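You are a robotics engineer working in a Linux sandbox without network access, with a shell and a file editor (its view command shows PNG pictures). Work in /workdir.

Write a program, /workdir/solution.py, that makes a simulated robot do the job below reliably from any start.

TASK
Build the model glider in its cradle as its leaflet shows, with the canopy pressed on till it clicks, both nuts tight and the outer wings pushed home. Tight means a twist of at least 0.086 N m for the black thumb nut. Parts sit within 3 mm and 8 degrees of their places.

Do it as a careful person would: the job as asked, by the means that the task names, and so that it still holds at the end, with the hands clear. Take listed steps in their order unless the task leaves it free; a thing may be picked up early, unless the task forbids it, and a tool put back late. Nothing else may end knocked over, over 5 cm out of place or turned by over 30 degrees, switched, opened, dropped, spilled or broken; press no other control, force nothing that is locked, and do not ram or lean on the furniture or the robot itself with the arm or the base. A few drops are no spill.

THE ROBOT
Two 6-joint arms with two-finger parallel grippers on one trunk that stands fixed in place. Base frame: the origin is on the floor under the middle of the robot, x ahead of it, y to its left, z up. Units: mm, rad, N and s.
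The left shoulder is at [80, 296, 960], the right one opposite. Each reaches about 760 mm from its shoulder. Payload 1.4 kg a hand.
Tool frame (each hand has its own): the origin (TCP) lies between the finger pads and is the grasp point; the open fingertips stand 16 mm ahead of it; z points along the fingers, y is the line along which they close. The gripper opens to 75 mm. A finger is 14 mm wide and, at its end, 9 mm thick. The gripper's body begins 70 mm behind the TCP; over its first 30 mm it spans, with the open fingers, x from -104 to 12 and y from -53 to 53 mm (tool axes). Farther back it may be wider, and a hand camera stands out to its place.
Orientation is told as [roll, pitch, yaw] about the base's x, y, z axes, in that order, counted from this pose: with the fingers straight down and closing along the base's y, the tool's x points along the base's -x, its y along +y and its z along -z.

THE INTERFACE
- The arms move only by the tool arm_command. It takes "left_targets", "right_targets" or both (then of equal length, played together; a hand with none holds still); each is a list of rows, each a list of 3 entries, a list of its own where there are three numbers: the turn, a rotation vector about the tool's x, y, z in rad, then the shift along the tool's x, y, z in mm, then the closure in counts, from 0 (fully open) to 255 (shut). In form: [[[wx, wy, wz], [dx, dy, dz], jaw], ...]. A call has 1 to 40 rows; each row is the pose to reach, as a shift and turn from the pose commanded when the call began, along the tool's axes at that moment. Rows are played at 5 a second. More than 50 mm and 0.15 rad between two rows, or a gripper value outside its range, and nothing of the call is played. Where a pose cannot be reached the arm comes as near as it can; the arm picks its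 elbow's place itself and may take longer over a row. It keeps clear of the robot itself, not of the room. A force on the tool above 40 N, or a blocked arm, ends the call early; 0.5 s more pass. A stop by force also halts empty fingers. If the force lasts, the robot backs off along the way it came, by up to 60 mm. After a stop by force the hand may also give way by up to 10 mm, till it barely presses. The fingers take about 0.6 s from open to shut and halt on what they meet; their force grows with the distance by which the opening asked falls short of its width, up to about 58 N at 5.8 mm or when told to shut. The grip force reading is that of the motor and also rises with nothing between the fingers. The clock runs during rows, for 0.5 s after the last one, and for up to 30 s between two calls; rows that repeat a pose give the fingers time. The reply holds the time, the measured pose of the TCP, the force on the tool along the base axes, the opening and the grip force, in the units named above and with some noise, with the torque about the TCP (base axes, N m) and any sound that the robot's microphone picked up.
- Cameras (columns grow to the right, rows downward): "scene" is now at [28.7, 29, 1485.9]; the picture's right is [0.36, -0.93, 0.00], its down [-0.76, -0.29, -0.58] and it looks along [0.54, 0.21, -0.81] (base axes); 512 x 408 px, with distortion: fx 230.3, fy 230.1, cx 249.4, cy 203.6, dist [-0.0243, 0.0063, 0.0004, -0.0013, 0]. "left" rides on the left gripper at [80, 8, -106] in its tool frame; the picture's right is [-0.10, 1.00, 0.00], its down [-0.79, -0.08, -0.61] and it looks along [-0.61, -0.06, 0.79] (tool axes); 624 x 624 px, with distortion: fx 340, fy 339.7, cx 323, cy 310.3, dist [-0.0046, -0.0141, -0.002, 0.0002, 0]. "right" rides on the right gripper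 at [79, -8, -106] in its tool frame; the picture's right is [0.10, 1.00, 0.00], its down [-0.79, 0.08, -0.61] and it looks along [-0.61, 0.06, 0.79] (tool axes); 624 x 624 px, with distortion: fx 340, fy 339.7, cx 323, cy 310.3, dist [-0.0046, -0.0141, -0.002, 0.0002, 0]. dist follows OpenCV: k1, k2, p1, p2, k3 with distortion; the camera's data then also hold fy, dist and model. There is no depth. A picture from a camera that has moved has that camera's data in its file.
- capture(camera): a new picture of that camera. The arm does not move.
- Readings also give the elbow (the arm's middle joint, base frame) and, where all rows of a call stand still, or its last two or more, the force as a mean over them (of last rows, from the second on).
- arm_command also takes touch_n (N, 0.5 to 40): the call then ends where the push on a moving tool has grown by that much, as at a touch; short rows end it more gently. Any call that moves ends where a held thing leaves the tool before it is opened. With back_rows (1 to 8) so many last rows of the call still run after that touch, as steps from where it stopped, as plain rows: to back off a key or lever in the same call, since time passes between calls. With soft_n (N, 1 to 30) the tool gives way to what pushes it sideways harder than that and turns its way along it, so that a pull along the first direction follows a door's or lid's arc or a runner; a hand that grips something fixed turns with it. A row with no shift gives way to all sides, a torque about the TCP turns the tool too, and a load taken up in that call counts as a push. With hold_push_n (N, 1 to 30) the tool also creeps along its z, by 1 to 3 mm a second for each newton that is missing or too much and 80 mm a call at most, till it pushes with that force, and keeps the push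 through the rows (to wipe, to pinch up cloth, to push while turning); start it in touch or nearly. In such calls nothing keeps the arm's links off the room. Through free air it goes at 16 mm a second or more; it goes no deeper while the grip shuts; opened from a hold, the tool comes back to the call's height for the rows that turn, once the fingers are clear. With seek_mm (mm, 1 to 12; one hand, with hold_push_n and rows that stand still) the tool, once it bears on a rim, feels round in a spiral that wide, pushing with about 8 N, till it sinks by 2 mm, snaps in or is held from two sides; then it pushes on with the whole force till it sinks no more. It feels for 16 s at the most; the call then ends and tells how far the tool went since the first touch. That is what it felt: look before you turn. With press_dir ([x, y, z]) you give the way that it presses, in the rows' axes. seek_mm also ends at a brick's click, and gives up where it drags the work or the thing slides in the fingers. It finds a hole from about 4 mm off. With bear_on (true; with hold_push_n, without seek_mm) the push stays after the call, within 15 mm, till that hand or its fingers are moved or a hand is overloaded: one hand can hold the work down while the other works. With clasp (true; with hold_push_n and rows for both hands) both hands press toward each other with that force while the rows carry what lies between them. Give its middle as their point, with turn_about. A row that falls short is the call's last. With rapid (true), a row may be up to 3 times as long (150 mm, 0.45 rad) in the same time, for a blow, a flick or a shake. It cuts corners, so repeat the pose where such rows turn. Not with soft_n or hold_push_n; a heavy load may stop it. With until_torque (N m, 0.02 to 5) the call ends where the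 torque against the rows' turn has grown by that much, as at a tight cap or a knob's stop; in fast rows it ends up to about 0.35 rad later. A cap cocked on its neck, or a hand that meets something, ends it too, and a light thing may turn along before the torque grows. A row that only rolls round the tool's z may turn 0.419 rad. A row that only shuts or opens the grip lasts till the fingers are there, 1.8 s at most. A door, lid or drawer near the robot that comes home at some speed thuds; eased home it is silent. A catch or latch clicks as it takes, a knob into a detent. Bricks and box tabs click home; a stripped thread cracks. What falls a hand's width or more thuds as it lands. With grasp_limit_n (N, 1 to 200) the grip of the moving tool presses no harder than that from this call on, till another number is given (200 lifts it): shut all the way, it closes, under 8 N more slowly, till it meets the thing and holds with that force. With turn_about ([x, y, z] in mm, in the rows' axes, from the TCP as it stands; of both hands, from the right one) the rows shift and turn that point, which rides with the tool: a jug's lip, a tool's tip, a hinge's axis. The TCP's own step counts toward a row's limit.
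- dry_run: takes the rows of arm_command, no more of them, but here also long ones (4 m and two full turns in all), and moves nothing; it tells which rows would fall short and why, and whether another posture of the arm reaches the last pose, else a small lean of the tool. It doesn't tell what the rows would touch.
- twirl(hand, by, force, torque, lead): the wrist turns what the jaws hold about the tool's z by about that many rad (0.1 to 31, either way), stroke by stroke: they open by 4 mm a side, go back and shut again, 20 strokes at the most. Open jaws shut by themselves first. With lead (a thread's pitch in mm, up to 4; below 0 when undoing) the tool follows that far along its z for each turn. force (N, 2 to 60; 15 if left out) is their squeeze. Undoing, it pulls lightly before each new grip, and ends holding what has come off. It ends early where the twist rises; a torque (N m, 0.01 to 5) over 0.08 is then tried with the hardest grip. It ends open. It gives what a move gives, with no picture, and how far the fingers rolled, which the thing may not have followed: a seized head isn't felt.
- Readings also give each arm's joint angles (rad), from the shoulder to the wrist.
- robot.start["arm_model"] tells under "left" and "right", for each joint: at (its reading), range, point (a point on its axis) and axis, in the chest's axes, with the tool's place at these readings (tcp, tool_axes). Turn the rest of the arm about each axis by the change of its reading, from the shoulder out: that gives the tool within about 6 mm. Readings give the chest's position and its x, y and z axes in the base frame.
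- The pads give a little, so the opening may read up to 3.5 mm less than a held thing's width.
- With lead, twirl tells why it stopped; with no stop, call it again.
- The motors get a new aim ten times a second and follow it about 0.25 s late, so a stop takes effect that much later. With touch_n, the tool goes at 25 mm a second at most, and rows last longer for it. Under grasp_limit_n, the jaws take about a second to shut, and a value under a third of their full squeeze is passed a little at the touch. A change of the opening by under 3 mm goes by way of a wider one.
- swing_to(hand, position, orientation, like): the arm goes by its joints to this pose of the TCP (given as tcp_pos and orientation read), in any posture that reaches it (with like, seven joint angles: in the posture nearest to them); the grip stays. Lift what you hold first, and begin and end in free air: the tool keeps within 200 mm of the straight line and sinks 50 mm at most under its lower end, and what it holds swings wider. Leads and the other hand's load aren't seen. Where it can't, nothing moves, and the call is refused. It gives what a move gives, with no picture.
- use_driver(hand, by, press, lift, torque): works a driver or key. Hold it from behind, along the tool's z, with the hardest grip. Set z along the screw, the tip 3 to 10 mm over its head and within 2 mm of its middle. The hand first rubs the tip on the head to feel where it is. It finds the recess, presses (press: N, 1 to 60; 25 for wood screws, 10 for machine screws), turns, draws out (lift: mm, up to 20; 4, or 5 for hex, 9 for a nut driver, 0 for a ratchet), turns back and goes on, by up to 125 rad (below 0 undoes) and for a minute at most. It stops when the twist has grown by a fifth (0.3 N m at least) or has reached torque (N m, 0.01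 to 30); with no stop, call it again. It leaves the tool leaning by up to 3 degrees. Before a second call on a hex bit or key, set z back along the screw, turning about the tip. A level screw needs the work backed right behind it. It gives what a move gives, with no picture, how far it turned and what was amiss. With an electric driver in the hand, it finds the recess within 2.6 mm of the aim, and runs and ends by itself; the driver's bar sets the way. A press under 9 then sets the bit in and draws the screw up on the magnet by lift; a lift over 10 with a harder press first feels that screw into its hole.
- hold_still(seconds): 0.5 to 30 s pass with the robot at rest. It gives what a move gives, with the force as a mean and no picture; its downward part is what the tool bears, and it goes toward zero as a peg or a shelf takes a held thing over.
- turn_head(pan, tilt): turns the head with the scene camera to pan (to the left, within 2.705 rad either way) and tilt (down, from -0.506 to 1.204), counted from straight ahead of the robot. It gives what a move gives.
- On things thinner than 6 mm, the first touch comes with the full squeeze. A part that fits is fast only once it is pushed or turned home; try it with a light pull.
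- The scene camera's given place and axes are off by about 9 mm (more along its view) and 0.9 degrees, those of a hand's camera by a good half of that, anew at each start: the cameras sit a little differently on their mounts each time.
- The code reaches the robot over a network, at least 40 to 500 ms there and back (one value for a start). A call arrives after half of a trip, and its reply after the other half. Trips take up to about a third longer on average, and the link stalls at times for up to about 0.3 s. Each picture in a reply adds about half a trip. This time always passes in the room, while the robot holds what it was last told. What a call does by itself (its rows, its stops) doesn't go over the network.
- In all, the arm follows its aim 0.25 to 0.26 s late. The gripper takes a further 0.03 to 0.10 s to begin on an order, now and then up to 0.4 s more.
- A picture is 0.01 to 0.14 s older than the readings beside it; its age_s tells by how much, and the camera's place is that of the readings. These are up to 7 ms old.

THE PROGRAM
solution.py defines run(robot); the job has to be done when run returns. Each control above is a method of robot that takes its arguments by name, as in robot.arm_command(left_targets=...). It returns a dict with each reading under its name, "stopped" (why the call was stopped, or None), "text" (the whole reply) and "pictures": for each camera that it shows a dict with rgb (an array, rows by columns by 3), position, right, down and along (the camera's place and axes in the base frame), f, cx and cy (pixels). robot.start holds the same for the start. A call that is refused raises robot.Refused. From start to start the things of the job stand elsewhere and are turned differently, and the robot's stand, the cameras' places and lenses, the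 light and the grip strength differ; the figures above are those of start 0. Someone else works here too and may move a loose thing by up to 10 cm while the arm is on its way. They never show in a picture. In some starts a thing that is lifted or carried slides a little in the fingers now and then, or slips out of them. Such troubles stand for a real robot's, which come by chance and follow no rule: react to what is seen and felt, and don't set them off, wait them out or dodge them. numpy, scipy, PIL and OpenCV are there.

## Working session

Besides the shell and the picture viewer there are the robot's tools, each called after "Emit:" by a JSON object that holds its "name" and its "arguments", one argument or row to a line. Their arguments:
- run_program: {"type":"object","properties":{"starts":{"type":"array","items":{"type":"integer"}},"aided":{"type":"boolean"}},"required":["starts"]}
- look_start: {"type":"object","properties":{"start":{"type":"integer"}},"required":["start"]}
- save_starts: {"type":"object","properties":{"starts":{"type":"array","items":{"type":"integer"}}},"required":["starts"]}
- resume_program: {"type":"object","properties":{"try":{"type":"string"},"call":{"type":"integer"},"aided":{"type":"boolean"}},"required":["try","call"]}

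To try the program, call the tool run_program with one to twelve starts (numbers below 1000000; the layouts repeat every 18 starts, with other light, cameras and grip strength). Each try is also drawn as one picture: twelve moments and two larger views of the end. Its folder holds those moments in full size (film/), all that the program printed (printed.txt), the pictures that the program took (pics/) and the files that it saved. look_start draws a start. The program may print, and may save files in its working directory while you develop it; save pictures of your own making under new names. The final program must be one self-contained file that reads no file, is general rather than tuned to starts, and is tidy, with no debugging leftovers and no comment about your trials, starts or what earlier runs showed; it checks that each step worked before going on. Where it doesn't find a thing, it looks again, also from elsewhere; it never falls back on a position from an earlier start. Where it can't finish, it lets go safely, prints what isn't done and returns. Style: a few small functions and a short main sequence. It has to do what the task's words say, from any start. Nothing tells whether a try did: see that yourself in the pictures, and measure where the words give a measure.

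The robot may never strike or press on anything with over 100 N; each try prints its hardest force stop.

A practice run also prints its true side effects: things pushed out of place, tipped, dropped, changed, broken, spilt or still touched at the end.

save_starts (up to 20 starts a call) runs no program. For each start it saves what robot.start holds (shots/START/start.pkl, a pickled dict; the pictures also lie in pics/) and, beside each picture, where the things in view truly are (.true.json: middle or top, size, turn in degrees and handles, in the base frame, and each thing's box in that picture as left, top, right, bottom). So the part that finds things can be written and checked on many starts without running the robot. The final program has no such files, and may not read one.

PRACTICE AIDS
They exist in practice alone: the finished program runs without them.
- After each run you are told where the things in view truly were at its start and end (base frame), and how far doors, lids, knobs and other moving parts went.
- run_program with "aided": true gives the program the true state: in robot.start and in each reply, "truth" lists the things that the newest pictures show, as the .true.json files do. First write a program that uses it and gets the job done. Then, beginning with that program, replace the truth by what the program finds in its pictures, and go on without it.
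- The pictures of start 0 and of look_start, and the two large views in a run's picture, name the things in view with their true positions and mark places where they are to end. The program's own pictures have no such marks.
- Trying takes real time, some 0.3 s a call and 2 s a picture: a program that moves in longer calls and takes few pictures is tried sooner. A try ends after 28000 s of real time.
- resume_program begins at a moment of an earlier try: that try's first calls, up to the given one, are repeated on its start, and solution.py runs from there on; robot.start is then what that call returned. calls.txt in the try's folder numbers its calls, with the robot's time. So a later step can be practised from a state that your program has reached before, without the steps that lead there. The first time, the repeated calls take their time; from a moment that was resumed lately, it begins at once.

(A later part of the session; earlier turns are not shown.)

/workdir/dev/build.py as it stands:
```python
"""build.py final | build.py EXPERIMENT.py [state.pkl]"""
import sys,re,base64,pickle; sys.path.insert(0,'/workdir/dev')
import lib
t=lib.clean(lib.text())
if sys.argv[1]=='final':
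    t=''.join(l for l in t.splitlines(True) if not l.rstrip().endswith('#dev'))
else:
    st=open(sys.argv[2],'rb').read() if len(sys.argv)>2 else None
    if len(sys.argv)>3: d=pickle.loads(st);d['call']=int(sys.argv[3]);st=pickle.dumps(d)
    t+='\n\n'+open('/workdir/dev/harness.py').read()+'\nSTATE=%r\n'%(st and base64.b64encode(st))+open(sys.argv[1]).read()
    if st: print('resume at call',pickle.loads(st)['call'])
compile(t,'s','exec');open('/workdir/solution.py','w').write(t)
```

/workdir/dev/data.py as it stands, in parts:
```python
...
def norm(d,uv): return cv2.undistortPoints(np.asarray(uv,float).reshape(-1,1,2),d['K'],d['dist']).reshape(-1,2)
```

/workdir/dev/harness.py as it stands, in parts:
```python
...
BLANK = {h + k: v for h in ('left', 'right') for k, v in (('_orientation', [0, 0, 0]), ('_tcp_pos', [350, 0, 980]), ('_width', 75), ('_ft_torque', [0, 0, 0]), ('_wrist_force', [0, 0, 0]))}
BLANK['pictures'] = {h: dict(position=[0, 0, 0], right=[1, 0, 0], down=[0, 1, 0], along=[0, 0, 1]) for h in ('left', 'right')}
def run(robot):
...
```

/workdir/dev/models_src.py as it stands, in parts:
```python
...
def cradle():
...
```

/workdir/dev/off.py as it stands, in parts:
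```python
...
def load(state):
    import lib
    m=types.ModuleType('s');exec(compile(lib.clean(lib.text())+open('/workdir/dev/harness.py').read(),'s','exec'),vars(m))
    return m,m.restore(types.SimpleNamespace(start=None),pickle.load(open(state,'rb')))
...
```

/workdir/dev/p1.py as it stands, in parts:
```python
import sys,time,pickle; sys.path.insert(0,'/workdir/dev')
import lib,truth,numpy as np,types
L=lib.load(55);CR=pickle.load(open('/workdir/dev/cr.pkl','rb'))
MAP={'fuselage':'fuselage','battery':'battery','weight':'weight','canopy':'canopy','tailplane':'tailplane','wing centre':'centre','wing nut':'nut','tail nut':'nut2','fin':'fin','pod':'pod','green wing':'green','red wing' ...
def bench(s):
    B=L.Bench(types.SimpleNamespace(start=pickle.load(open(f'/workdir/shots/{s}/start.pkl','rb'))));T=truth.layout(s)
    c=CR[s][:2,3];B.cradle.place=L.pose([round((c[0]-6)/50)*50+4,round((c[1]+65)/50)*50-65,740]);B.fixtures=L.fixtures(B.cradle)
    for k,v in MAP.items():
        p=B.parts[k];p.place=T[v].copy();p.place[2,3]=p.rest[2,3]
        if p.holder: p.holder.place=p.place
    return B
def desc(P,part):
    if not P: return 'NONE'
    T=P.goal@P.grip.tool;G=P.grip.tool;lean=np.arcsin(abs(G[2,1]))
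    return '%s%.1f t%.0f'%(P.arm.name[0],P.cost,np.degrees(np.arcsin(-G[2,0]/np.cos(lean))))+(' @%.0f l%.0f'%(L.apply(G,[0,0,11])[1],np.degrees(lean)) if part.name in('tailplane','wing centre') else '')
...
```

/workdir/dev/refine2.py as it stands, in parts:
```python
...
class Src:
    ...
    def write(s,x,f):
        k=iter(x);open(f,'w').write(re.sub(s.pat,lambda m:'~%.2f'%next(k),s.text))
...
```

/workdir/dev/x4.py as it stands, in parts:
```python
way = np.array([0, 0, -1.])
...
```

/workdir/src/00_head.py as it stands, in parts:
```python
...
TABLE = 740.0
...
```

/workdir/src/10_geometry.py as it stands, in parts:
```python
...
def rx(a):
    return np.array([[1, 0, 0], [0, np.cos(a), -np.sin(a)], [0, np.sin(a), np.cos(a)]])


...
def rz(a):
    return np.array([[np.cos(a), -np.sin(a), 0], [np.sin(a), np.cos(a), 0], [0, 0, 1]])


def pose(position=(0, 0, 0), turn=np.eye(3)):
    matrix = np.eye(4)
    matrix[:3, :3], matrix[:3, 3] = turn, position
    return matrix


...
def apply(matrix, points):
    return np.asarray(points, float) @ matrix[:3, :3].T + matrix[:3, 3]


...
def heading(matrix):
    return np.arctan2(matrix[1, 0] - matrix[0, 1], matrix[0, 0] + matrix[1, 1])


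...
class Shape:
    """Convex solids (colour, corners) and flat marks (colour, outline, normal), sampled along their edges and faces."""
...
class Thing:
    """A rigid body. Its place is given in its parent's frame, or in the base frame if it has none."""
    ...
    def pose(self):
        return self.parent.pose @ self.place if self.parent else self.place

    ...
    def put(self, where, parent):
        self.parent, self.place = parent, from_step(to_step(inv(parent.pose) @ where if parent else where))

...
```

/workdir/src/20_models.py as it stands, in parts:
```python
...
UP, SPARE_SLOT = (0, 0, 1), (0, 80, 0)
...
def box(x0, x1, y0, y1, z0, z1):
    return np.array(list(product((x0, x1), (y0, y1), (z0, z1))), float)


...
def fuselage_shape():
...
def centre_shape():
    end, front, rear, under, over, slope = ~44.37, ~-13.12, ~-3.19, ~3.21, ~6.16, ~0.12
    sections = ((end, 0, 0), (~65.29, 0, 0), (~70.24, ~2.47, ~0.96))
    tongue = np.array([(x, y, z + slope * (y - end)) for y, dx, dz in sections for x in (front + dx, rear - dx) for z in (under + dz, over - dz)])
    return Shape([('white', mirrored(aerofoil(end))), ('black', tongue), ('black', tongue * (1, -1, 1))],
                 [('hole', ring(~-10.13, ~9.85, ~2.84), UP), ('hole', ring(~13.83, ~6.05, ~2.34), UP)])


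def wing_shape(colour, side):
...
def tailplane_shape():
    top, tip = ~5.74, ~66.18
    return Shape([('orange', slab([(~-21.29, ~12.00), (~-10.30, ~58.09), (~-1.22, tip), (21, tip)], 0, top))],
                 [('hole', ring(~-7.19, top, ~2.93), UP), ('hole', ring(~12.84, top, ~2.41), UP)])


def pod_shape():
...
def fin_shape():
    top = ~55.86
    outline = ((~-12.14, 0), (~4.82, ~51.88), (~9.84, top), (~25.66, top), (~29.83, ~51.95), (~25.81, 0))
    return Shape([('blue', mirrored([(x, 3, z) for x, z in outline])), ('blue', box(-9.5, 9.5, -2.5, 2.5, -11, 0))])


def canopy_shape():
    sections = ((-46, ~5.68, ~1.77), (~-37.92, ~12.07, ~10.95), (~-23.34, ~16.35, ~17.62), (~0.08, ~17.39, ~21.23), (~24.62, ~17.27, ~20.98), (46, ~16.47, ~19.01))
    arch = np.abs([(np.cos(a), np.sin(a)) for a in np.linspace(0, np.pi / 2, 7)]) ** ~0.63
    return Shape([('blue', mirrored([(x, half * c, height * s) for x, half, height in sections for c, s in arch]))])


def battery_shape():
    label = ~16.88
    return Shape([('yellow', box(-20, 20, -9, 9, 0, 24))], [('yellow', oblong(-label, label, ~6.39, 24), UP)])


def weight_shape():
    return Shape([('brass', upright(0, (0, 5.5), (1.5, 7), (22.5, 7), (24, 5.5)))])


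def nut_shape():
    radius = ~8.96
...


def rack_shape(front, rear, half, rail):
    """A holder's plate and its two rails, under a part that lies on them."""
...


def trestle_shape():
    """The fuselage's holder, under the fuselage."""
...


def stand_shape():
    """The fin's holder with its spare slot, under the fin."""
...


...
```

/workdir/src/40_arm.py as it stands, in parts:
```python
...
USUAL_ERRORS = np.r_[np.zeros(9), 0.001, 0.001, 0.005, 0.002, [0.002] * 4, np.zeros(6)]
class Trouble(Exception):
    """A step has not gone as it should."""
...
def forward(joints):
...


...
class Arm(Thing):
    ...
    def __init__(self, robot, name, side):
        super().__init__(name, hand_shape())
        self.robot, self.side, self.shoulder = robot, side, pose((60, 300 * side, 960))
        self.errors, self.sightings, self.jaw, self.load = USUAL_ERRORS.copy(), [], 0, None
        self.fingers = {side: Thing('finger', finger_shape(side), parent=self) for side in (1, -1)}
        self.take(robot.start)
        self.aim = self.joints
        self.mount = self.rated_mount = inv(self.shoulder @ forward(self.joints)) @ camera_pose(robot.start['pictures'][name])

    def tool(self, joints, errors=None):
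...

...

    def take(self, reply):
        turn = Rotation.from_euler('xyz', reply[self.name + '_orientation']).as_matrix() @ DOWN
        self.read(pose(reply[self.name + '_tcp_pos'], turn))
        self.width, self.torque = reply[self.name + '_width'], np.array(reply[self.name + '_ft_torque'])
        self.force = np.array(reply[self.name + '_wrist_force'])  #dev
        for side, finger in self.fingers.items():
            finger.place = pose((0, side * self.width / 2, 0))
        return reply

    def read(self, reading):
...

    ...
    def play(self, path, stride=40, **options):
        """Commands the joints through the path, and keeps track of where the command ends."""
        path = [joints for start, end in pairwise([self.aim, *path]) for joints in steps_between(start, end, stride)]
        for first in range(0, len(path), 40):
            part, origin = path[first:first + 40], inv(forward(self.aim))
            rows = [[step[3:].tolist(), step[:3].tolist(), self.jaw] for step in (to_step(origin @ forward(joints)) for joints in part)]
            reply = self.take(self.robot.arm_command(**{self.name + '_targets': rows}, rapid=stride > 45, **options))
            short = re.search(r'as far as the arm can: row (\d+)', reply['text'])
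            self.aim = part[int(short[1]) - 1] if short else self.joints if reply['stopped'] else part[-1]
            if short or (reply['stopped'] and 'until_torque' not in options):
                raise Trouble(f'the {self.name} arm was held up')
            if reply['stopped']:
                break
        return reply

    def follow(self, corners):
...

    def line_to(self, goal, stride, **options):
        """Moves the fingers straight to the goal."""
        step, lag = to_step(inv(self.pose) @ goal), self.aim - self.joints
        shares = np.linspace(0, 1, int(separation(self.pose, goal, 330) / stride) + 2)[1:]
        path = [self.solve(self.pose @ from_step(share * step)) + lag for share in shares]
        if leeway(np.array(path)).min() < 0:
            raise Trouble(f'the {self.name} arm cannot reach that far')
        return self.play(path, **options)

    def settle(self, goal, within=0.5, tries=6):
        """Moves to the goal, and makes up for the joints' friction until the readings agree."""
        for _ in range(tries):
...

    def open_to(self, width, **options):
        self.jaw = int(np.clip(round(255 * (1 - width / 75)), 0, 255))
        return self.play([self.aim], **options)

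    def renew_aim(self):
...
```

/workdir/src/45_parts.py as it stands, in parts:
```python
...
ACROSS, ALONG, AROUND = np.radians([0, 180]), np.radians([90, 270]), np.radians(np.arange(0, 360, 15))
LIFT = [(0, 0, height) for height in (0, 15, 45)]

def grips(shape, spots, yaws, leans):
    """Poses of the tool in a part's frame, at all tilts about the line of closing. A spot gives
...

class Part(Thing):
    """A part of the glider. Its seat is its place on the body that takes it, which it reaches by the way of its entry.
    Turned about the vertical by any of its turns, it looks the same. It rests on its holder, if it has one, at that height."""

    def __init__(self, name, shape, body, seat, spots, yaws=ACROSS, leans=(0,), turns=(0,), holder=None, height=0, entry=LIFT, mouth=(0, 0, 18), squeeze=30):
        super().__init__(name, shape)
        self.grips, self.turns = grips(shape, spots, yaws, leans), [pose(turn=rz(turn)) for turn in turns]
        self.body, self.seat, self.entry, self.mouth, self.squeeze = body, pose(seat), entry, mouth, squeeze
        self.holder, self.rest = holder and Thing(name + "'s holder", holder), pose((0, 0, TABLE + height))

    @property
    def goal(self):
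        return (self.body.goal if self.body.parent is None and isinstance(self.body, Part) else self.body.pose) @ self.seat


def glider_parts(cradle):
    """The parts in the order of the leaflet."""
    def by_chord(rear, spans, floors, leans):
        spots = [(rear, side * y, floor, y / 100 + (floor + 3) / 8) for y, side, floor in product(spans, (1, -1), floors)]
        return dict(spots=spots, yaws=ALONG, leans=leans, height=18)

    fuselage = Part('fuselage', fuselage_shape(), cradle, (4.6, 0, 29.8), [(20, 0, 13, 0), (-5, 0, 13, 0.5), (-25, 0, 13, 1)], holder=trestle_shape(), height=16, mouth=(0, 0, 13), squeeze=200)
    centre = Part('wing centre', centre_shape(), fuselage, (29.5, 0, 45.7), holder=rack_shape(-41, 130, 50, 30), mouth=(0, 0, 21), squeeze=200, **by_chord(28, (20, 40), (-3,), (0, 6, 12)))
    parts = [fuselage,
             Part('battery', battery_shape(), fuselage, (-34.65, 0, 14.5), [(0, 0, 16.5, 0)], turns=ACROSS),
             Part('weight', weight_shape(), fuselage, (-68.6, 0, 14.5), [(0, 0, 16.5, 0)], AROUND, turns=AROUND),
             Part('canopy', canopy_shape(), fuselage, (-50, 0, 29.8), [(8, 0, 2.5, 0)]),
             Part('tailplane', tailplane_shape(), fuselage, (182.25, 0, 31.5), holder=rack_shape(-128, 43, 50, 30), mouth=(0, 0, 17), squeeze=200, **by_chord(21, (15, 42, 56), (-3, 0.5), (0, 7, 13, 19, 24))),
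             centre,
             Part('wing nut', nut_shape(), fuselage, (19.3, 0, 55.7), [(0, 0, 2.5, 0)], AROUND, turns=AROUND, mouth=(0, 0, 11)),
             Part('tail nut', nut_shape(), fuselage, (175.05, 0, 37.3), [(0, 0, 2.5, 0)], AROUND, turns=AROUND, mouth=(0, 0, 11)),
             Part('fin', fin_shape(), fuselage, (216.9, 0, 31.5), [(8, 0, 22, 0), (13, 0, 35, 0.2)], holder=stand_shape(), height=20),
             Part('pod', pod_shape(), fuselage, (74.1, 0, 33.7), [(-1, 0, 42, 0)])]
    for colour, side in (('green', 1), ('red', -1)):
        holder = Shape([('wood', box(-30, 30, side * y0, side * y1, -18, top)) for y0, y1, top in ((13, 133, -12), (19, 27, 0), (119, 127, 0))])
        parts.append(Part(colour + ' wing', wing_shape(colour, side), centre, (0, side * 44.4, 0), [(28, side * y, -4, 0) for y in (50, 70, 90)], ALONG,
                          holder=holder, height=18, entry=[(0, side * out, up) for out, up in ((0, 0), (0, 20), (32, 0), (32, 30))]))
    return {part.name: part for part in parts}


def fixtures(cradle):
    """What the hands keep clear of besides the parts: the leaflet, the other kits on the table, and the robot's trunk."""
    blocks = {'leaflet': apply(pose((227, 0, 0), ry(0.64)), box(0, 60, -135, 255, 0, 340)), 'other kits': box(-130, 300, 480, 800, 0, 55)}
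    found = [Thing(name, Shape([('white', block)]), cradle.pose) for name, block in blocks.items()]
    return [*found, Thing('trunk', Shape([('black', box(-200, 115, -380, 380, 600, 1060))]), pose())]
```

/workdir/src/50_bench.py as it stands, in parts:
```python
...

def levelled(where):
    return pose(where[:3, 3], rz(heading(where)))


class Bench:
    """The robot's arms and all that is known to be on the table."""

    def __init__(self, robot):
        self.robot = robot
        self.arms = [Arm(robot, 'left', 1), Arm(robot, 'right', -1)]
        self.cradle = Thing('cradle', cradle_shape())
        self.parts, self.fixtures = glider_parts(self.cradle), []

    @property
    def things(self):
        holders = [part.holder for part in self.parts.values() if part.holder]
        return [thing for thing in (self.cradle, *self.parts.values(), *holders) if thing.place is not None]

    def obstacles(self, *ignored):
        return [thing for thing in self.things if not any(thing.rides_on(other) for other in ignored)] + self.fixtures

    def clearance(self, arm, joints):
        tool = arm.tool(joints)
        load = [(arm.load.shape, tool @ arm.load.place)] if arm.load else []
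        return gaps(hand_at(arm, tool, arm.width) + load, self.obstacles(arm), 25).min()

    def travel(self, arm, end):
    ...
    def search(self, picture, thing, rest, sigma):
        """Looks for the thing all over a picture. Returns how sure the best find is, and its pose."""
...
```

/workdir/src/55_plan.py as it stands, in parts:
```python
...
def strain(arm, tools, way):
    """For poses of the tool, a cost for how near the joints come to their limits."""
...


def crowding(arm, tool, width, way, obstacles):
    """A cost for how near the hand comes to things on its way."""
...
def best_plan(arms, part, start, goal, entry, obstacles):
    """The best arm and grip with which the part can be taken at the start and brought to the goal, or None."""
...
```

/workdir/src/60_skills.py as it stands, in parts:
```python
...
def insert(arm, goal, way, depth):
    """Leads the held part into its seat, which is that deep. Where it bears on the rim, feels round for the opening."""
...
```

```bash
cd /workdir && cat > /tmp/t1.py <<'E'
import sys; sys.path.insert(0,'/workdir/dev')
import p1,numpy as np
L=p1.L
for s in (3,0,1,2,12,17):
    B=p1.bench(s);tp=B.parts['tailplane']
    for k in ('fuselage','battery','weight','canopy'): B.parts[k].put(B.parts[k].goal,B.parts[k].body)
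    B.parts['fin'].place=None
    print('layout',s,B.cradle.pose[:2,3])
    obs=B.obstacles(tp)
    for lean in (0,10,20,30,40):
        G=L.grips(tp.shape,[(21,y,-3,0) for y in (56,-56,42,-42,15,-15)],L.ALONG,(lean,))
        best=None
        for phi in (0,5,-5,10,-10,15,-15,20,-20,25,-25,30,-30,40,-40,50,-50):
            goal=tp.goal@L.pose((-7.2,0,0))@L.pose(turn=L.rz(np.radians(phi)))@L.pose((7.2,0,0))
            T=np.array([goal@g.tool for g in G]);ok=[]
            for arm in B.arms:
                c=L.strain(arm,T,L.LIFT)
                for i in np.flatnonzero(c<1.5):
                    if L.crowding(arm,T[i],G[i].width,L.LIFT[:1],obs)<9: ok.append('%s t%.0f y%.0f'%(arm.name[0],np.degrees(np.arcsin(-G[i].tool[2,0]/np.cos(np.radians(lean)))),L.apply(G[i].tool,[0,0,11])[1]))
            if ok: print('  lean',lean,'phi',phi,len(ok),ok[:6]);break
E
OMP_NUM_THREADS=1 python3 /tmp/t1.py
```

```text
layout 3 [454.  35.]
  lean 0 phi 10 5 ['l t60 y56', 'l t65 y56', 'l t60 y42', 'l t65 y42', 'l t65 y15']
  lean 10 phi 5 17 ['l t-45 y56', 'l t-40 y56', 'l t50 y56', 'l t55 y56', 'l t60 y56', 'l t65 y56']
  lean 20 phi 0 48 ['l t-45 y56', 'l t-40 y56', 'l t-35 y56', 'l t-30 y56', 'l t-25 y56', 'l t-20 y56']
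  lean 30 phi 0 117 ['l t-45 y56', 'l t-40 y56', 'l t-35 y56', 'l t-30 y56', 'l t-25 y56', 'l t-20 y56']
  lean 40 phi 0 116 ['l t-45 y56', 'l t-40 y56', 'l t-35 y56', 'l t-30 y56', 'l t-25 y56', 'l t-20 y56']
layout 0 [454. 135.]
  lean 0 phi 10 1 ['l t65 y15']
  lean 10 phi 5 9 ['l t60 y-56', 'l t55 y42', 'l t60 y42', 'l t65 y42', 'l t55 y-42', 'l t60 y-42']
  lean 20 phi 0 64 ['l t-35 y56', 'l t-30 y56', 'l t-25 y56', 'l t-20 y56', 'l t-15 y56', 'l t-10 y56']
  lean 30 phi 0 108 ['l t-45 y56', 'l t-40 y56', 'l t-35 y56', 'l t-30 y56', 'l t-25 y56', 'l t-20 y56']
  lean 40 phi 0 114 ['l t-45 y56', 'l t-40 y56', 'l t-35 y56', 'l t-30 y56', 'l t-25 y56', 'l t-20 y56']
layout 1 [454.  85.]
  lean 0 phi 10 4 ['l t65 y56', 'l t65 y42', 'l t60 y15', 'l t65 y15']
  lean 10 phi 5 15 ['l t50 y56', 'l t55 y56', 'l t60 y56', 'l t65 y56', 'l t-45 y42', 'l t50 y42']
  lean 20 phi 0 53 ['l t-45 y56', 'l t-40 y56', 'l t-35 y56', 'l t-30 y56', 'l t-25 y56', 'l t-20 y56']
  lean 30 phi 0 113 ['l t-45 y56', 'l t-40 y56', 'l t-35 y56', 'l t-30 y56', 'l t-25 y56', 'l t-20 y56']
  lean 40 phi 0 113 ['l t-40 y56', 'l t-35 y56', 'l t-30 y56', 'l t-25 y56', 'l t-20 y56', 'l t-15 y56']
layout 2 [454. -65.]
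  lean 0 phi 10 2 ['l t65 y56', 'l t65 y42']
  lean 10 phi 5 3 ['l t60 y56', 'l t65 y56', 'l t65 y42']
  lean 20 phi 0 47 ['l t60 y42', 'l t65 y42', 'r t45 y56', 'r t50 y56', 'r t55 y56', 'r t60 y56']
  lean 30 phi 0 110 ['l t-45 y56', 'l t-40 y56', 'l t-35 y56', 'l t-30 y56', 'l t-25 y56', 'l t-20 y56']
  lean 40 phi 0 114 ['l t-45 y56', 'l t-40 y56', 'l t-35 y56', 'l t-30 y56', 'l t-25 y56', 'l t-20 y56']
layout 12 [454. -65.]
  lean 0 phi 10 2 ['l t65 y56', 'l t65 y42']
  lean 10 phi 5 2 ['l t60 y56', 'l t65 y56']
  lean 20 phi 0 49 ['l t55 y56', 'l t60 y56', 'l t55 y42', 'l t60 y42', 'r t45 y56', 'r t50 y56']
  lean 30 phi 0 112 ['l t-40 y56', 'l t-35 y56', 'l t-30 y56', 'l t-25 y56', 'l t-20 y56', 'l t-15 y56']
  lean 40 phi 0 114 ['l t-35 y56', 'l t-30 y56', 'l t-25 y56', 'l t-20 y56', 'l t-15 y56', 'l t-10 y56']
layout 17 [454. -65.]
  lean 0 phi 10 2 ['l t65 y56', 'l t65 y42']
  lean 10 phi 5 3 ['l t60 y56', 'l t65 y56', 'l t65 y42']
  lean 20 phi 0 51 ['l t55 y56', 'l t60 y56', 'l t65 y56', 'l t55 y42', 'l t60 y42', 'l t65 y42']
  lean 30 phi 0 115 ['l t-45 y56', 'l t-40 y56', 'l t-35 y56', 'l t-30 y56', 'l t-25 y56', 'l t-20 y56']
  lean 40 phi 0 118 ['l t-45 y56', 'l t-40 y56', 'l t-35 y56', 'l t-30 y56', 'l t-25 y56', 'l t-20 y56']
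```

```bash
cd /workdir && cat > /tmp/t1.py <<'E'
import sys; sys.path.insert(0,'/workdir/dev')
import p1,numpy as np
from itertools import product
L=p1.L
for s in range(18):
    B=p1.bench(s);tp=B.parts['tailplane']
    for k in ('fuselage','battery','weight','canopy'): B.parts[k].put(B.parts[k].goal,B.parts[k].body)
    B.parts['fin'].place=None
    obs=B.obstacles(tp);o=[]
    for lean in (0,10,15,20,24,28,32):
        tp.grips=L.grips(tp.shape,[(21,y,f,0) for y in (56,-56,42,-42,15,-15) for f in (-3,0.5)],L.ALONG,(lean,))
        P=L.best_plan(B.arms,tp,tp.pose,tp.goal,tp.entry,obs)
        if P:
            o.append(p1.desc(P,tp))
            if len(o)>2: break
    print(s,B.cradle.pose[:2,3],tp.pose[:2,3],round(np.degrees(L.heading(tp.pose))),' | '.join(o),flush=True)
E
OMP_NUM_THREADS=1 python3 /tmp/t1.py
```

```text
0 [454. 135.] [607. -18.] -3 l6.9 t55 @-56 l15 | l5.3 t35 @56 l20
1 [454.  85.] [583. -94.] -9 l5.9 t30 @56 l20
2 [454. -65.] [ 571. -220.] 3 r5.7 t50 @-56 l15 | r5.4 t30 @-56 l20
3 [454.  35.] [ 597. -149.] -27 r6.2 t45 @-56 l20
4 [404.  35.] [ 537. -130.] -9 r2.8 t40 @-56 l10 | l3.3 t35 @56 l15 | r5.1 t30 @-56 l20
5 [404.  85.] [527. -45.] 34 l2.5 t20 @56 l10 | l3.5 t15 @56 l15 | l5.3 t40 @-56 l20
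6 [404. 135.] [553. -33.] -21 r6.0 t55 @-56 l10 | l3.5 t25 @56 l15 | l5.4 t25 @56 l20
7 [454.  35.] [575. -64.] 4 r6.1 t45 @-56 l20
8 [454.  35.] [564. -73.] 14 r6.9 t45 @-56 l20
9 [404. -15.] [ 541. -173.] -33 r2.5 t35 @-56 l10 | r3.2 t30 @-56 l15 | r4.9 t30 @-56 l20
10 [404. 135.] [516.  25.] 17 l2.1 t20 @56 l10 | l3.2 t25 @56 l15 | l5.3 t25 @56 l20
11 [404. -15.] [ 532. -162.] -25 r2.5 t35 @-56 l10 | r3.2 t30 @-56 l15 | r5.0 t30 @-56 l20
12 [454. -65.] [ 577. -184.] -12 r5.2 t30 @-56 l20
13 [404. -15.] [ 556. -159.] 31 r4.2 t-10 @-56 l15 | r6.6 t35 @56 l20
14 [354. -65.] [ 464. -216.] -15 r1.5 t-20 @-56 l0 | r2.1 t20 @-56 l10 | r3.1 t25 @-56 l15
15 [354. -15.] [ 511. -175.] 3 r1.6 t-20 @-56 l0 | r2.2 t15 @-56 l10 | l3.1 t35 @56 l15
16 [354. -15.] [ 475. -209.] -35 r1.7 t40 @-56 l0 | r2.1 t15 @-56 l10 | r3.1 t25 @-56 l15
17 [454. -65.] [ 566. -187.] 11 r5.4 t-20 @-56 l20
```

```bash
cd /workdir && sed -i 's/(0, 7, 13, 19, 24)/(0, 10, 15, 20, 22)/' src/45_parts.py && export OMP_NUM_THREADS=1 && (python3 dev/p1.py "range(0,9)" > /tmp/pa.txt & python3 dev/p1.py "range(9,18)" > /tmp/pb.txt; wait); cat /tmp/pa.txt /tmp/pb.txt
```

```text
0 23+10s *fin>(610,270,14) l1.4 t35 | *pod>(474,355,90) l1.1 t5 | tailpl:l6.4 t25 @56 l20 | wing c:r3.0 t40 @-40 l0
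1 17+12s *canopy>(394,345,90) l2.2 t-0 | *fin>(613,230,8) l1.4 t35 | *pod>(474,225,90) l1.0 t10 | tailpl:l6.9 t30 @56 l20 | wing c:r2.9 t40 @-40 l0
2 16+10s *fin>(594,73,3) l1.6 t45 | tailpl:r6.4 t-20 @-56 l20 | wing c:r3.1 t35 @-40 l0 | tail n:l3.3 t50
3 14+8s *fin>(530,176,29) l1.3 t30 | tailpl:r7.1 t45 @-56 l20 | wing c:r2.8 t40 @-40 l0
4 57+12s *fin>(557,170,8) l1.2 t30 | *pod>(444,195,45) l1.7 t-10 | canopy:l3.2 t-10 | tailpl:r3.7 t40 @-56 l10 | wing c:r2.8 t35 @-40 l0 | tail n:r4.0 t40
5 22+13s *canopy>(504,445,-90) l2.2 t20 | *fin>(564,236,-2) l1.1 t25 | tailpl:l3.5 t20 @56 l10 | wing c:l3.1 t25 @40 l0
6 21+13s *canopy>(544,475,-90) l2.4 t30 | *pod>(404,255,90) l0.9 t5 | tailpl:l5.3 t25 @56 l15 | wing c:r3.0 t35 @-40 l0
7 19+13s *fin>(526,191,26) l1.2 t25 | *pod>(394,415,-45) l1.4 t-5 | tailpl:r7.1 t45 @-56 l20 | wing c:r2.9 t40 @-40 l0
8 15+10s tailpl:r7.9 t45 @-56 l20 | wing c:r3.0 t40 @-40 l0 | tail n:l3.6 t45
9 23+11s *fin>(570,133,-6) l1.2 t30 | tailpl:r3.4 t35 @-56 l10 | wing c:r2.9 t35 @-40 l0
10 19+11s *canopy>(484,515,-90) l2.3 t25 | *pod>(384,495,-45) l1.1 t-0 | tailpl:l3.2 t15 @56 l10 | wing c:r3.0 t35 @-40 l0
11 18+12s *fin>(561,135,10) l1.3 t35 | *pod>(424,365,0) l1.0 t15 | tailpl:r3.4 t35 @-56 l10 | wing c:r2.9 t35 @-40 l0
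12 18+9s *canopy>(434,315,90) l2.1 t-0 | *pod>(434,195,90) l1.1 t20 | tailpl:r7.2 t-20 @-56 l20 | wing c:r2.9 t35 @-40 l0 | tail n:l3.3 t50 | fin:NONE
13 15+9s *fin>(586,131,4) l1.4 t35 | *pod>(404,325,0) l1.1 t15 | tailpl:r6.2 t-10 @-56 l15 | wing c:r3.3 t15 @40 l0
14 24+15s tailpl:r2.1 t-15 @-56 l0 | wing c:r2.9 t20 @40 l0
15 23+14s *canopy>(394,365,90) l2.2 t-0 | tailpl:r2.2 t-15 @-56 l0 | wing c:r2.9 t35 @-40 l0 | tail n:l3.5 t45
16 23+12s *fin>(504,118,2) l1.3 t25 | tailpl:r2.2 t40 @-56 l0 | wing c:r2.9 t35 @-40 l0 | tail n:NONE
17 17+11s tailpl:r6.4 t-20 @-56 l20 | wing c:r3.1 t20 @40 l0 | tail n:r2.9 t40
```

```bash
cd /workdir && awk '$1>=268 && $1<=289' runs/011_start14/notes.txt | cut -c1-200; echo; awk '$1>=496 && $1<=528' runs/017_start14/notes.txt | cut -c1-170 | grep -v back
```

```text
268  s r z838.5 err [0.7 0.6 -0.7] rot [-0.0 -0.1 -0.2] lag [-0.3 0.3 1.5] F [1 0 0] w33.1
269  s r z839.0 err [-0.4 -0.7 -0.3] rot [-0.1 0.2 0.0] lag [0.0 1.0 1.8] F [-1 -0 1] w33.1
270  s r z839.1 err [-0.4 -0.6 -0.2] rot [-0.0 0.0 0.1] lag [0.4 1.5 2.1] F [0 0 -1] w33.1
270 settled r z839.1 err [-0.4 -0.6 -0.2] rot [-0.0 0.0 0.1] lag [0.4 1.5 2.1] F [0 0 -1] w33.1
270 STATE over canopy t=224 cpu=17
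271 lower r z838.8 err [-0.0 0.1 1.8] rot [0.1 -0.0 0.0] lag [0.4 1.4 0.3] F [0 -0 0] w33.1
272 lower r z837.7 err [1.7 1.6 2.6] rot [0.2 -0.5 -0.0] lag [-1.3 -0.2 -2.5] F [-1 1 -0] w33.1
273 lower r z833.6 err [-0.4 -0.1 0.5] rot [0.0 -0.2 -0.1] lag [-1.0 -0.2 -3.0] F [0 0 0] w33.1
274 lower r z830.2 err [-1.2 -0.6 -1.0] rot [-0.1 -0.1 0.0] lag [0.2 0.4 -2.0] F [-0 0 -1] w33.1
275 lower r z829.0 err [-0.2 -0.4 -0.1] rot [-0.1 -0.2 -0.0] lag [0.4 0.7 -2.0] F [-0 0 0] w33.1
276 lower r z825.9 err [-0.4 -0.7 -1.2] rot [-0.1 0.4 0.2] lag [0.8 1.4 -0.7] F [-1 -1 2] w33.1
277 lower r z824.8 err [-0.1 0.0 -0.3] rot [-0.2 0.4 0.2] lag [0.8 1.4 -0.3] F [-0 1 0] w33.1
278 lower r z824.4 err [1.5 1.6 1.2] rot [0.2 -0.1 -0.1] lag [-0.7 -0.2 -1.5] F [1 0 1] w33.1
279 lower r z819.9 err [-1.1 -0.6 -1.4] rot [0.1 -0.1 -0.0] lag [0.3 0.4 -0.2] F [-0 2 0] w33.1
280 lower r z819.6 err [-0.9 -1.0 0.4] rot [0.1 0.1 -0.1] lag [1.2 1.4 -0.5] F [-1 -2 -0] w33.1
281 lower r z817.7 err [1.8 0.7 0.5] rot [-0.2 -0.0 -0.0] lag [-0.7 0.7 -1.0] F [-1 -1 -0] w33.1
282   >> arm_command None | heard: snap
282 lower r z816.6 err [1.2 1.6 1.3] rot [-0.0 -0.3 -0.0] lag [-1.8 -1.0 -2.4] F [-0 1 3] w33.1
282 short by -4.7
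284 open r z814.2  lag [0.3 0.7 0.1] F [-0 -1 0] w44.5
285 glide r z819.7 err [-1.4 -0.9 -2.5] rot [-0.3 0.3 0.0] lag [1.6 1.5 2.7] F [1 0 -1] w44.5
286 glide r z829.8 err [1.5 -0.0 -0.4] rot [-0.1 0.2 -0.1] lag [-0.0 1.5 3.2] F [1 1 -1] w44.5
286 settled r z829.8 err [1.5 -0.0 -0.4] rot [-0.1 0.2 -0.1] lag [-0.0 1.5 3.2] F [1 1 -1] w44.5
289 FIT fuselage q0.69 at [367.9 -59.9 772.3] [-0.0 0.8 0.7] moved [-0.4 1.3 -0.3] [0.1 -0.0 0.3]
289 FIT canopy q0.80 at [319.4 -59.7 798.2] [-0.1 0.2 -0.0] moved [-0.1 -0.9 -0.3] [-0.1 -0.3 -0.7]
289 rel [-48.8 0.8 25.2 -0.1 -0.5 -0.7]
289 STATE canopy t=240 cpu=18

496  s r z847.3 err [0.6 0.8 2.1] rot [0.1 -0.2 0.2] lag [-2.7 0.3 -3.7] F [1 1 0] T [-0.03 -0.02 0.03] dj [2 1 13 -12 6 -4] w26.8
497 shut 35 r z847.1 err [0.5 0.6 2.4] rot [0.4 -0.3 0.1] lag [-2.7 0.5 -3.5] F [0 0 1] T [-0.01 0.07 0.00] dj [4 6 5 -3 4 -4] w16.2
498   >> arm_command stopped in row 10 (right hand): the torque grew by the amount asked; the commanded pose is now the measured one | stopped in row 10 (right hand): the
498 turned 6.07 r z847.0 err [3.0 -2.9 2.3] rot [0.2 -0.5 110.8] lag [0.0 0.0 0.0] F [-0 -0 1] T [0.00 -0.01 -0.05] dj [0 0 0 0 0 0] w16.4
501  s r z845.1 err [0.2 -0.3 -0.1] rot [-0.1 0.0 0.2] lag [-1.5 1.6 1.7] F [1 0 0] T [0.02 0.03 0.00] dj [5 -6 2 -2 -1 -11] w27.3
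502 shut 35 r z845.3 err [0.3 -0.1 0.6] rot [0.0 0.0 0.1] lag [-1.6 1.4 1.5] F [2 0 -0] T [-0.03 -0.03 0.01] dj [6 -5 2 -0 -2 -11] w16.6
503   >> arm_command stopped in row 3 (right hand): the torque grew by the amount asked; the commanded pose is now the measured one | stopped in row 3 (right hand): the t
503 turned 6.08 r z845.1 err [3.0 -3.4 0.4] rot [0.5 -0.5 128.0] lag [0.0 0.0 0.0] F [0 0 0] T [0.00 -0.03 -0.06] dj [0 0 0 0 0 0] w16.6
506 shut 35 r z845.5 err [0.4 -0.5 0.8] rot [-0.2 0.1 0.6] lag [-0.4 0.5 1.2] F [0 -0 0] T [-0.01 -0.03 0.01] dj [0 -4 2 -2 2 -10] w16.8
507   >> arm_command stopped in row 4 (right hand): the torque grew by the amount asked; the commanded pose is now the measured one | stopped in row 4 (right hand): the t
507 turned 6.10 r z845.5 err [2.6 -3.3 0.8] rot [0.4 -0.6 126.0] lag [0.0 0.0 0.0] F [-0 0 0] T [-0.03 -0.05 0.03] dj [0 0 0 0 0 0] w16.8
510 shut 200 r z846.0 err [0.3 -0.7 1.3] rot [-0.2 -0.1 -0.2] lag [-0.4 0.7 0.7] F [-0 -0 -1] T [-0.01 -0.01 0.01] dj [0 -2 0 1 4 4] w16.0
511   >> arm_command stopped in row 3 (right hand): the torque grew by the amount asked; the commanded pose is now the measured one | stopped in row 3 (right hand): the t
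511 turned 6.10 r z846.1 err [2.7 -4.1 1.4] rot [0.2 -0.4 129.4] lag [0.0 0.0 0.0] F [-0 0 -0] T [0.04 -0.03 -0.08] dj [0 0 0 0 0 0] w16.0
514 shut 200 r z846.1 err [0.6 -0.7 1.4] rot [-0.1 -0.3 0.2] lag [-0.7 0.7 0.6] F [1 -0 1] T [0.00 -0.04 0.01] dj [0 1 -4 5 5 -4] w16.0
515   >> arm_command stopped in row 3 (right hand): the torque grew by the amount asked; the commanded pose is now the measured one | stopped in row 3 (right hand): the t
515 turned 6.11 r z846.0 err [3.2 -3.7 1.3] rot [0.1 -0.5 128.7] lag [0.0 0.0 0.0] F [-0 0 0] T [-0.05 -0.01 -0.03] dj [0 0 0 0 0 0] w16.0
518 shut 200 r z846.3 err [0.5 -0.5 1.6] rot [-0.1 -0.1 0.3] lag [-0.6 0.5 0.4] F [0 0 1] T [0.02 -0.01 -0.02] dj [0 -0 -1 1 3 -6] w16.1
519   >> arm_command stopped in row 6 (right hand): the torque grew by the amount asked; the commanded pose is now the measured one | stopped in row 6 (right hand): the t
519 turned 6.15 r z846.4 err [2.5 -3.1 1.7] rot [0.1 -0.5 119.1] lag [0.0 0.0 0.0] F [0 1 0] T [-0.07 0.01 -0.07] dj [0 0 0 0 0 0] w15.9
522 shut 200 r z845.7 err [0.6 -0.0 1.0] rot [-0.1 -0.2 -0.3] lag [-0.7 -0.0 1.0] F [0 0 -0] T [0.02 -0.09 -0.08] dj [-0 -1 -3 8 4 6] w16.4
523   >> arm_command stopped in row 10 (right hand): the torque grew by the amount asked; the commanded pose is now the measured one | stopped in row 10 (right hand): the
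523 turned 6.21 r z845.5 err [2.7 -1.9 0.8] rot [-0.3 -0.5 107.3] lag [0.0 0.0 0.0] F [-0 -0 0] T [0.05 -0.10 -0.06] dj [0 0 0 0 0 0] w15.9
526 shut 200 r z845.5 err [0.2 -0.4 0.8] rot [-0.2 0.1 -0.1] lag [-0.3 0.4 1.3] F [-0 -1 -0] T [0.04 -0.01 -0.01] dj [0 -5 3 -1 2 0] w16.5
528   >> arm_command stopped in row 7 (right hand): the held thing left the tool; the commanded pose is now the measured one | stopped in row 7 (right hand): the held thi
528 turned 6.58 r z846.3 err [16.0 0.2 1.6] rot [0.2 -3.8 -0.1] lag [0.0 0.0 0.0] F [1 0 0] T [0.03 0.01 -0.04] dj [0 0 0 0 0 0] w0.1
```

```bash
cd /workdir && python3 - <<'E'
import re
def sub(f,a,b,n=1):
    t=open(f).read(); assert a in t,(f,a); open(f,'w').write(t.replace(a,b,n))
f='src/45_parts.py'
t=open(f).read()
t=t[:t.index('class Part(Thing)')].replace("LIFT = [(0, 0, height) for height in (0, 15, 45)]","LIFT = np.outer((0, 15, 50), UP)\nDIHEDRAL, THREAD = 0.12, 5.5")+'''class Part(Thing):
    """A part of the glider. Its seat is its place on the body that takes it; it goes in by its depth, along its way.
    Turned about the vertical by any of its turns, it looks the same. It rests on its holder, if it has one, at that height."""

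    def __init__(self, name, shape, body, seat, depth, spots, yaws=ACROSS, leans=(0,), turns=(0,), holder=None, height=0, way=(0, 0, -1)):
        super().__init__(name, shape)
        self.grips, self.turns = grips(shape, spots, yaws, leans), [pose(turn=rz(turn)) for turn in turns]
        self.body, self.seat, self.depth, self.way = body, seat, depth, np.array(way, float)
        self.holder, self.rest = holder and Thing(name + "'s holder", holder), pose((0, 0, TABLE + height))

    @property
    def goal(self):
        return (self.body.goal if self.body.parent is None and isinstance(self.body, Part) else self.body.pose) @ self.seat

    @property
    def entry(self):
        """Shifts from the goal that the hand passes through."""
        mouth = self.goal[:3, :3] @ self.way * -(self.depth + 3.5)
        return [*LIFT[:2], mouth, mouth + (0, 0, 35)]


def glider_parts(cradle):
    """The parts in the order of the leaflet."""
    def by_chord(rear, spans, floors, leans):
        spots = [(rear, side * y, floor, y / 100 + (floor + 3) / 8) for y, side, floor in product(spans, (1, -1), floors)]
        return dict(spots=spots, yaws=ALONG, leans=leans, height=18)

    def nut(name, x, z):
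        return Part(name, nut_shape(), fuselage, pose((x, 0, z + THREAD)), 2, [(0, 0, 2.5, 0)], AROUND, turns=AROUND)

    def wing(colour, side):
        rails = [box(-30, 30, side * y0, side * y1, -18, top) for y0, y1, top in ((13, 133, -12), (19, 27, 0), (119, 127, 0))]
        spots = [(28, side * y, floor, cost) for y, floor, cost in ((10, -3, 0), (38, -3, 0.5), (60, -3, 1), (38, 0.5, 1.5))]
        return Part(colour + ' wing', wing_shape(colour, side), centre, pose((0, side * 45.6, -0.3), rx(side * DIHEDRAL)), 25, spots, ALONG,
                    holder=Shape([('wood', rail) for rail in rails]), height=18, way=(0, -side, 0))

    fuselage = Part('fuselage', fuselage_shape(), cradle, pose((4.6, 0, 29.8)), 9.5, [(20, 0, 13, 0), (-5, 0, 13, 0.5), (-25, 0, 13, 1)],
                    holder=trestle_shape(), height=16)
    centre = Part('wing centre', centre_shape(), fuselage, pose((29.5, 0, 45.7)), 17.5,
                  holder=rack_shape(-41, 130, 50, 30), **by_chord(28, (20, 40), (-3, 0.5), (0, 6, 12)))
    parts = [fuselage,
             Part('battery', battery_shape(), fuselage, pose((-34.65, 0, 14.5)), 15, [(0, 0, 16.5, 0)], turns=ACROSS),
             Part('weight', weight_shape(), fuselage, pose((-68.6, 0, 14.5)), 15, [(0, 0, 16.5, 0)], AROUND, turns=AROUND),
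             Part('canopy', canopy_shape(), fuselage, pose((-50, 0, 29.8)), 11, [(8, 0, 2.5, 0)]),
             Part('tailplane', tailplane_shape(), fuselage, pose((182.25, 0, 31.5)), 13.5,
                  holder=rack_shape(-128, 43, 50, 30), **by_chord(21, (15, 42, 56), (-3, 0.5), (0, 10, 15, 20, 22))),
             centre, nut('wing nut', 19.3, 55.7), nut('tail nut', 175.05, 37.3),
             Part('fin', fin_shape(), fuselage, pose((216.9, 0, 31.5)), 11, [(8, 0, 22, 0), (13, 0, 35, 0.2)], holder=stand_shape(), height=20),
             Part('pod', pod_shape(), fuselage, pose((74.1, 0, 33.7)), 12, [(-1, 0, 42, 0)]),
             wing('green', 1), wing('red', -1)]
    return {part.name: part for part in parts}


'''+t[t.index('def fixtures'):]
open(f,'w').write(t)
sub('src/50_bench.py','''def levelled(where):
    return pose(where[:3, 3], rz(heading(where)))


''','')
f='src/40_arm.py'
sub(f,"self.errors, self.sightings, self.jaw, self.load = USUAL_ERRORS.copy(), [], 0, None","self.errors, self.sightings, self.jaw, self.load, self.clicked = USUAL_ERRORS.copy(), [], 0, None, False")
sub(f,"""        self.width, self.torque = reply[self.name + '_width'], np.array(reply[self.name + '_ft_torque'])
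        self.force = np.array(reply[self.name + '_wrist_force'])  #dev
""","""        self.width = reply[self.name + '_width']
        self.clicked |= bool(re.search('heard:.*(snap|click)', reply['text']))
        self.force, self.torque = np.array(reply[self.name + '_wrist_force']), np.array(reply[self.name + '_ft_torque'])  #dev
""")
sub(f,"""            if short or (reply['stopped'] and 'until_torque' not in options):
                raise Trouble(f'the {self.name} arm was held up')
            if reply['stopped']:
                break
        return reply
""","""            if 'torque grew' in (reply['stopped'] or ''):
                return False
            if short or reply['stopped']:
                raise Trouble(f'the {self.name} arm was stopped: {reply["stopped"] or "out of reach"}')
        return True
""")
sub(f,'''"""Commands the joints through the path, and keeps track of where the command ends."""''','''"""Commands the joints through the path, and keeps track of where the command ends. False if a twist ended it."""''')
sub(f,"""            raise Trouble(f'the {self.name} arm cannot reach that far')
        return self.play(path, **options)
""","""            raise Trouble(f'the {self.name} arm cannot reach that far')
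        if norm(self.pull) > 16:
            raise Trouble(f'the {self.name} arm is held up')
        self.play(path)
""")
sub(f,"def line_to(self, goal, stride, **options):","def line_to(self, goal, stride):")
sub(f,"""    def take(self, reply):""","""    @property
    def pull(self):
        \"\"\"By how many mm the command lies beyond the fingers. Each is worth about a newton, the first three apart.\"\"\"
        return (forward(self.aim) - forward(self.joints))[:3, 3]

    def take(self, reply):""")
sub(f,"""    def open_to(self, width, **options):
        self.jaw = int(np.clip(round(255 * (1 - width / 75)), 0, 255))
        return self.play([self.aim], **options)
""","""    def open_to(self, width):
        self.jaw = int(np.clip(round(255 * (1 - width / 75)), 0, 255))
        self.play([self.aim])
""")
sub('dev/harness.py',"BLANK['pictures']","BLANK['text'] = ''\nBLANK['pictures']")
E
python3 - <<'E'
import pickle
d=pickle.load(open('/workdir/shots/0/start.pkl','rb'));print(list(d.keys()));print(d['text'][:200])
E
grep -n "squeeze" src/*.py | cut -c1-160; grep -h "shut" runs/011_start14/notes.txt runs/012_start14/notes.txt | cut -c1-140
```

```text
['stopped', 'text', 'time', 'left_tcp_pos', 'left_orientation', 'left_wrist_force', 'left_ft_torque', 'left_width', 'left_grasp_force', 'left_joint angles', 'left_elbow', 'right_tcp_pos', 'right_orientation', 'right_wrist_force', 'right_ft_torque', 'right_width', 'right_grasp_force', 'right_joint angles', 'right_elbow', 'chest position', 'chest axes', 'head pan, tilt', 'pictures', 'arm_model']
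time: 0.0
left_tcp_pos: [346.3, 236.8, 977.7]
left_orientation: [0.009, -0.002, 0.002]
left_wrist_force: [-0.2, 0.2, -0.2]
left_ft_torque: [0.0, -0.01, 0.01]
left_width: 75.1
left_grasp_force: 0.1
lef
src/60_skills.py:60:    arm.open_to(0, grasp_limit_n=part.squeeze)
68 shut r z783.5 err [0.6 0.2 -0.1] rot [-0.0 0.1 0.0] lag [-1.7 0.2 -2.6] F [0 -1 2] w34.8
124 shut l z773.2 err [-0.3 0.1 -0.2] rot [0.2 0.2 0.4] lag [2.0 -1.5 1.0] F [-0 -0 1] w17.0
191 shut r z772.1 err [-0.6 -0.3 -1.4] rot [-0.0 -0.0 0.0] lag [-0.7 0.7 -1.1] F [0 -1 -0] w12.7
251 shut r z758.0 err [-0.4 -0.7 -1.0] rot [-0.1 0.1 0.0] lag [1.0 1.2 -1.3] F [-1 0 0] w33.1
308 shut r z769.3 err [-0.1 -0.1 -0.1] rot [0.1 0.2 -0.2] lag [-0.2 2.3 -0.1] F [0 0 -1] w31.0
364 shut r z771.3 err [0.0 -0.0 -0.4] rot [0.0 -0.1 -0.2] lag [0.2 1.3 0.9] F [-0 -0 1] w54.8
```

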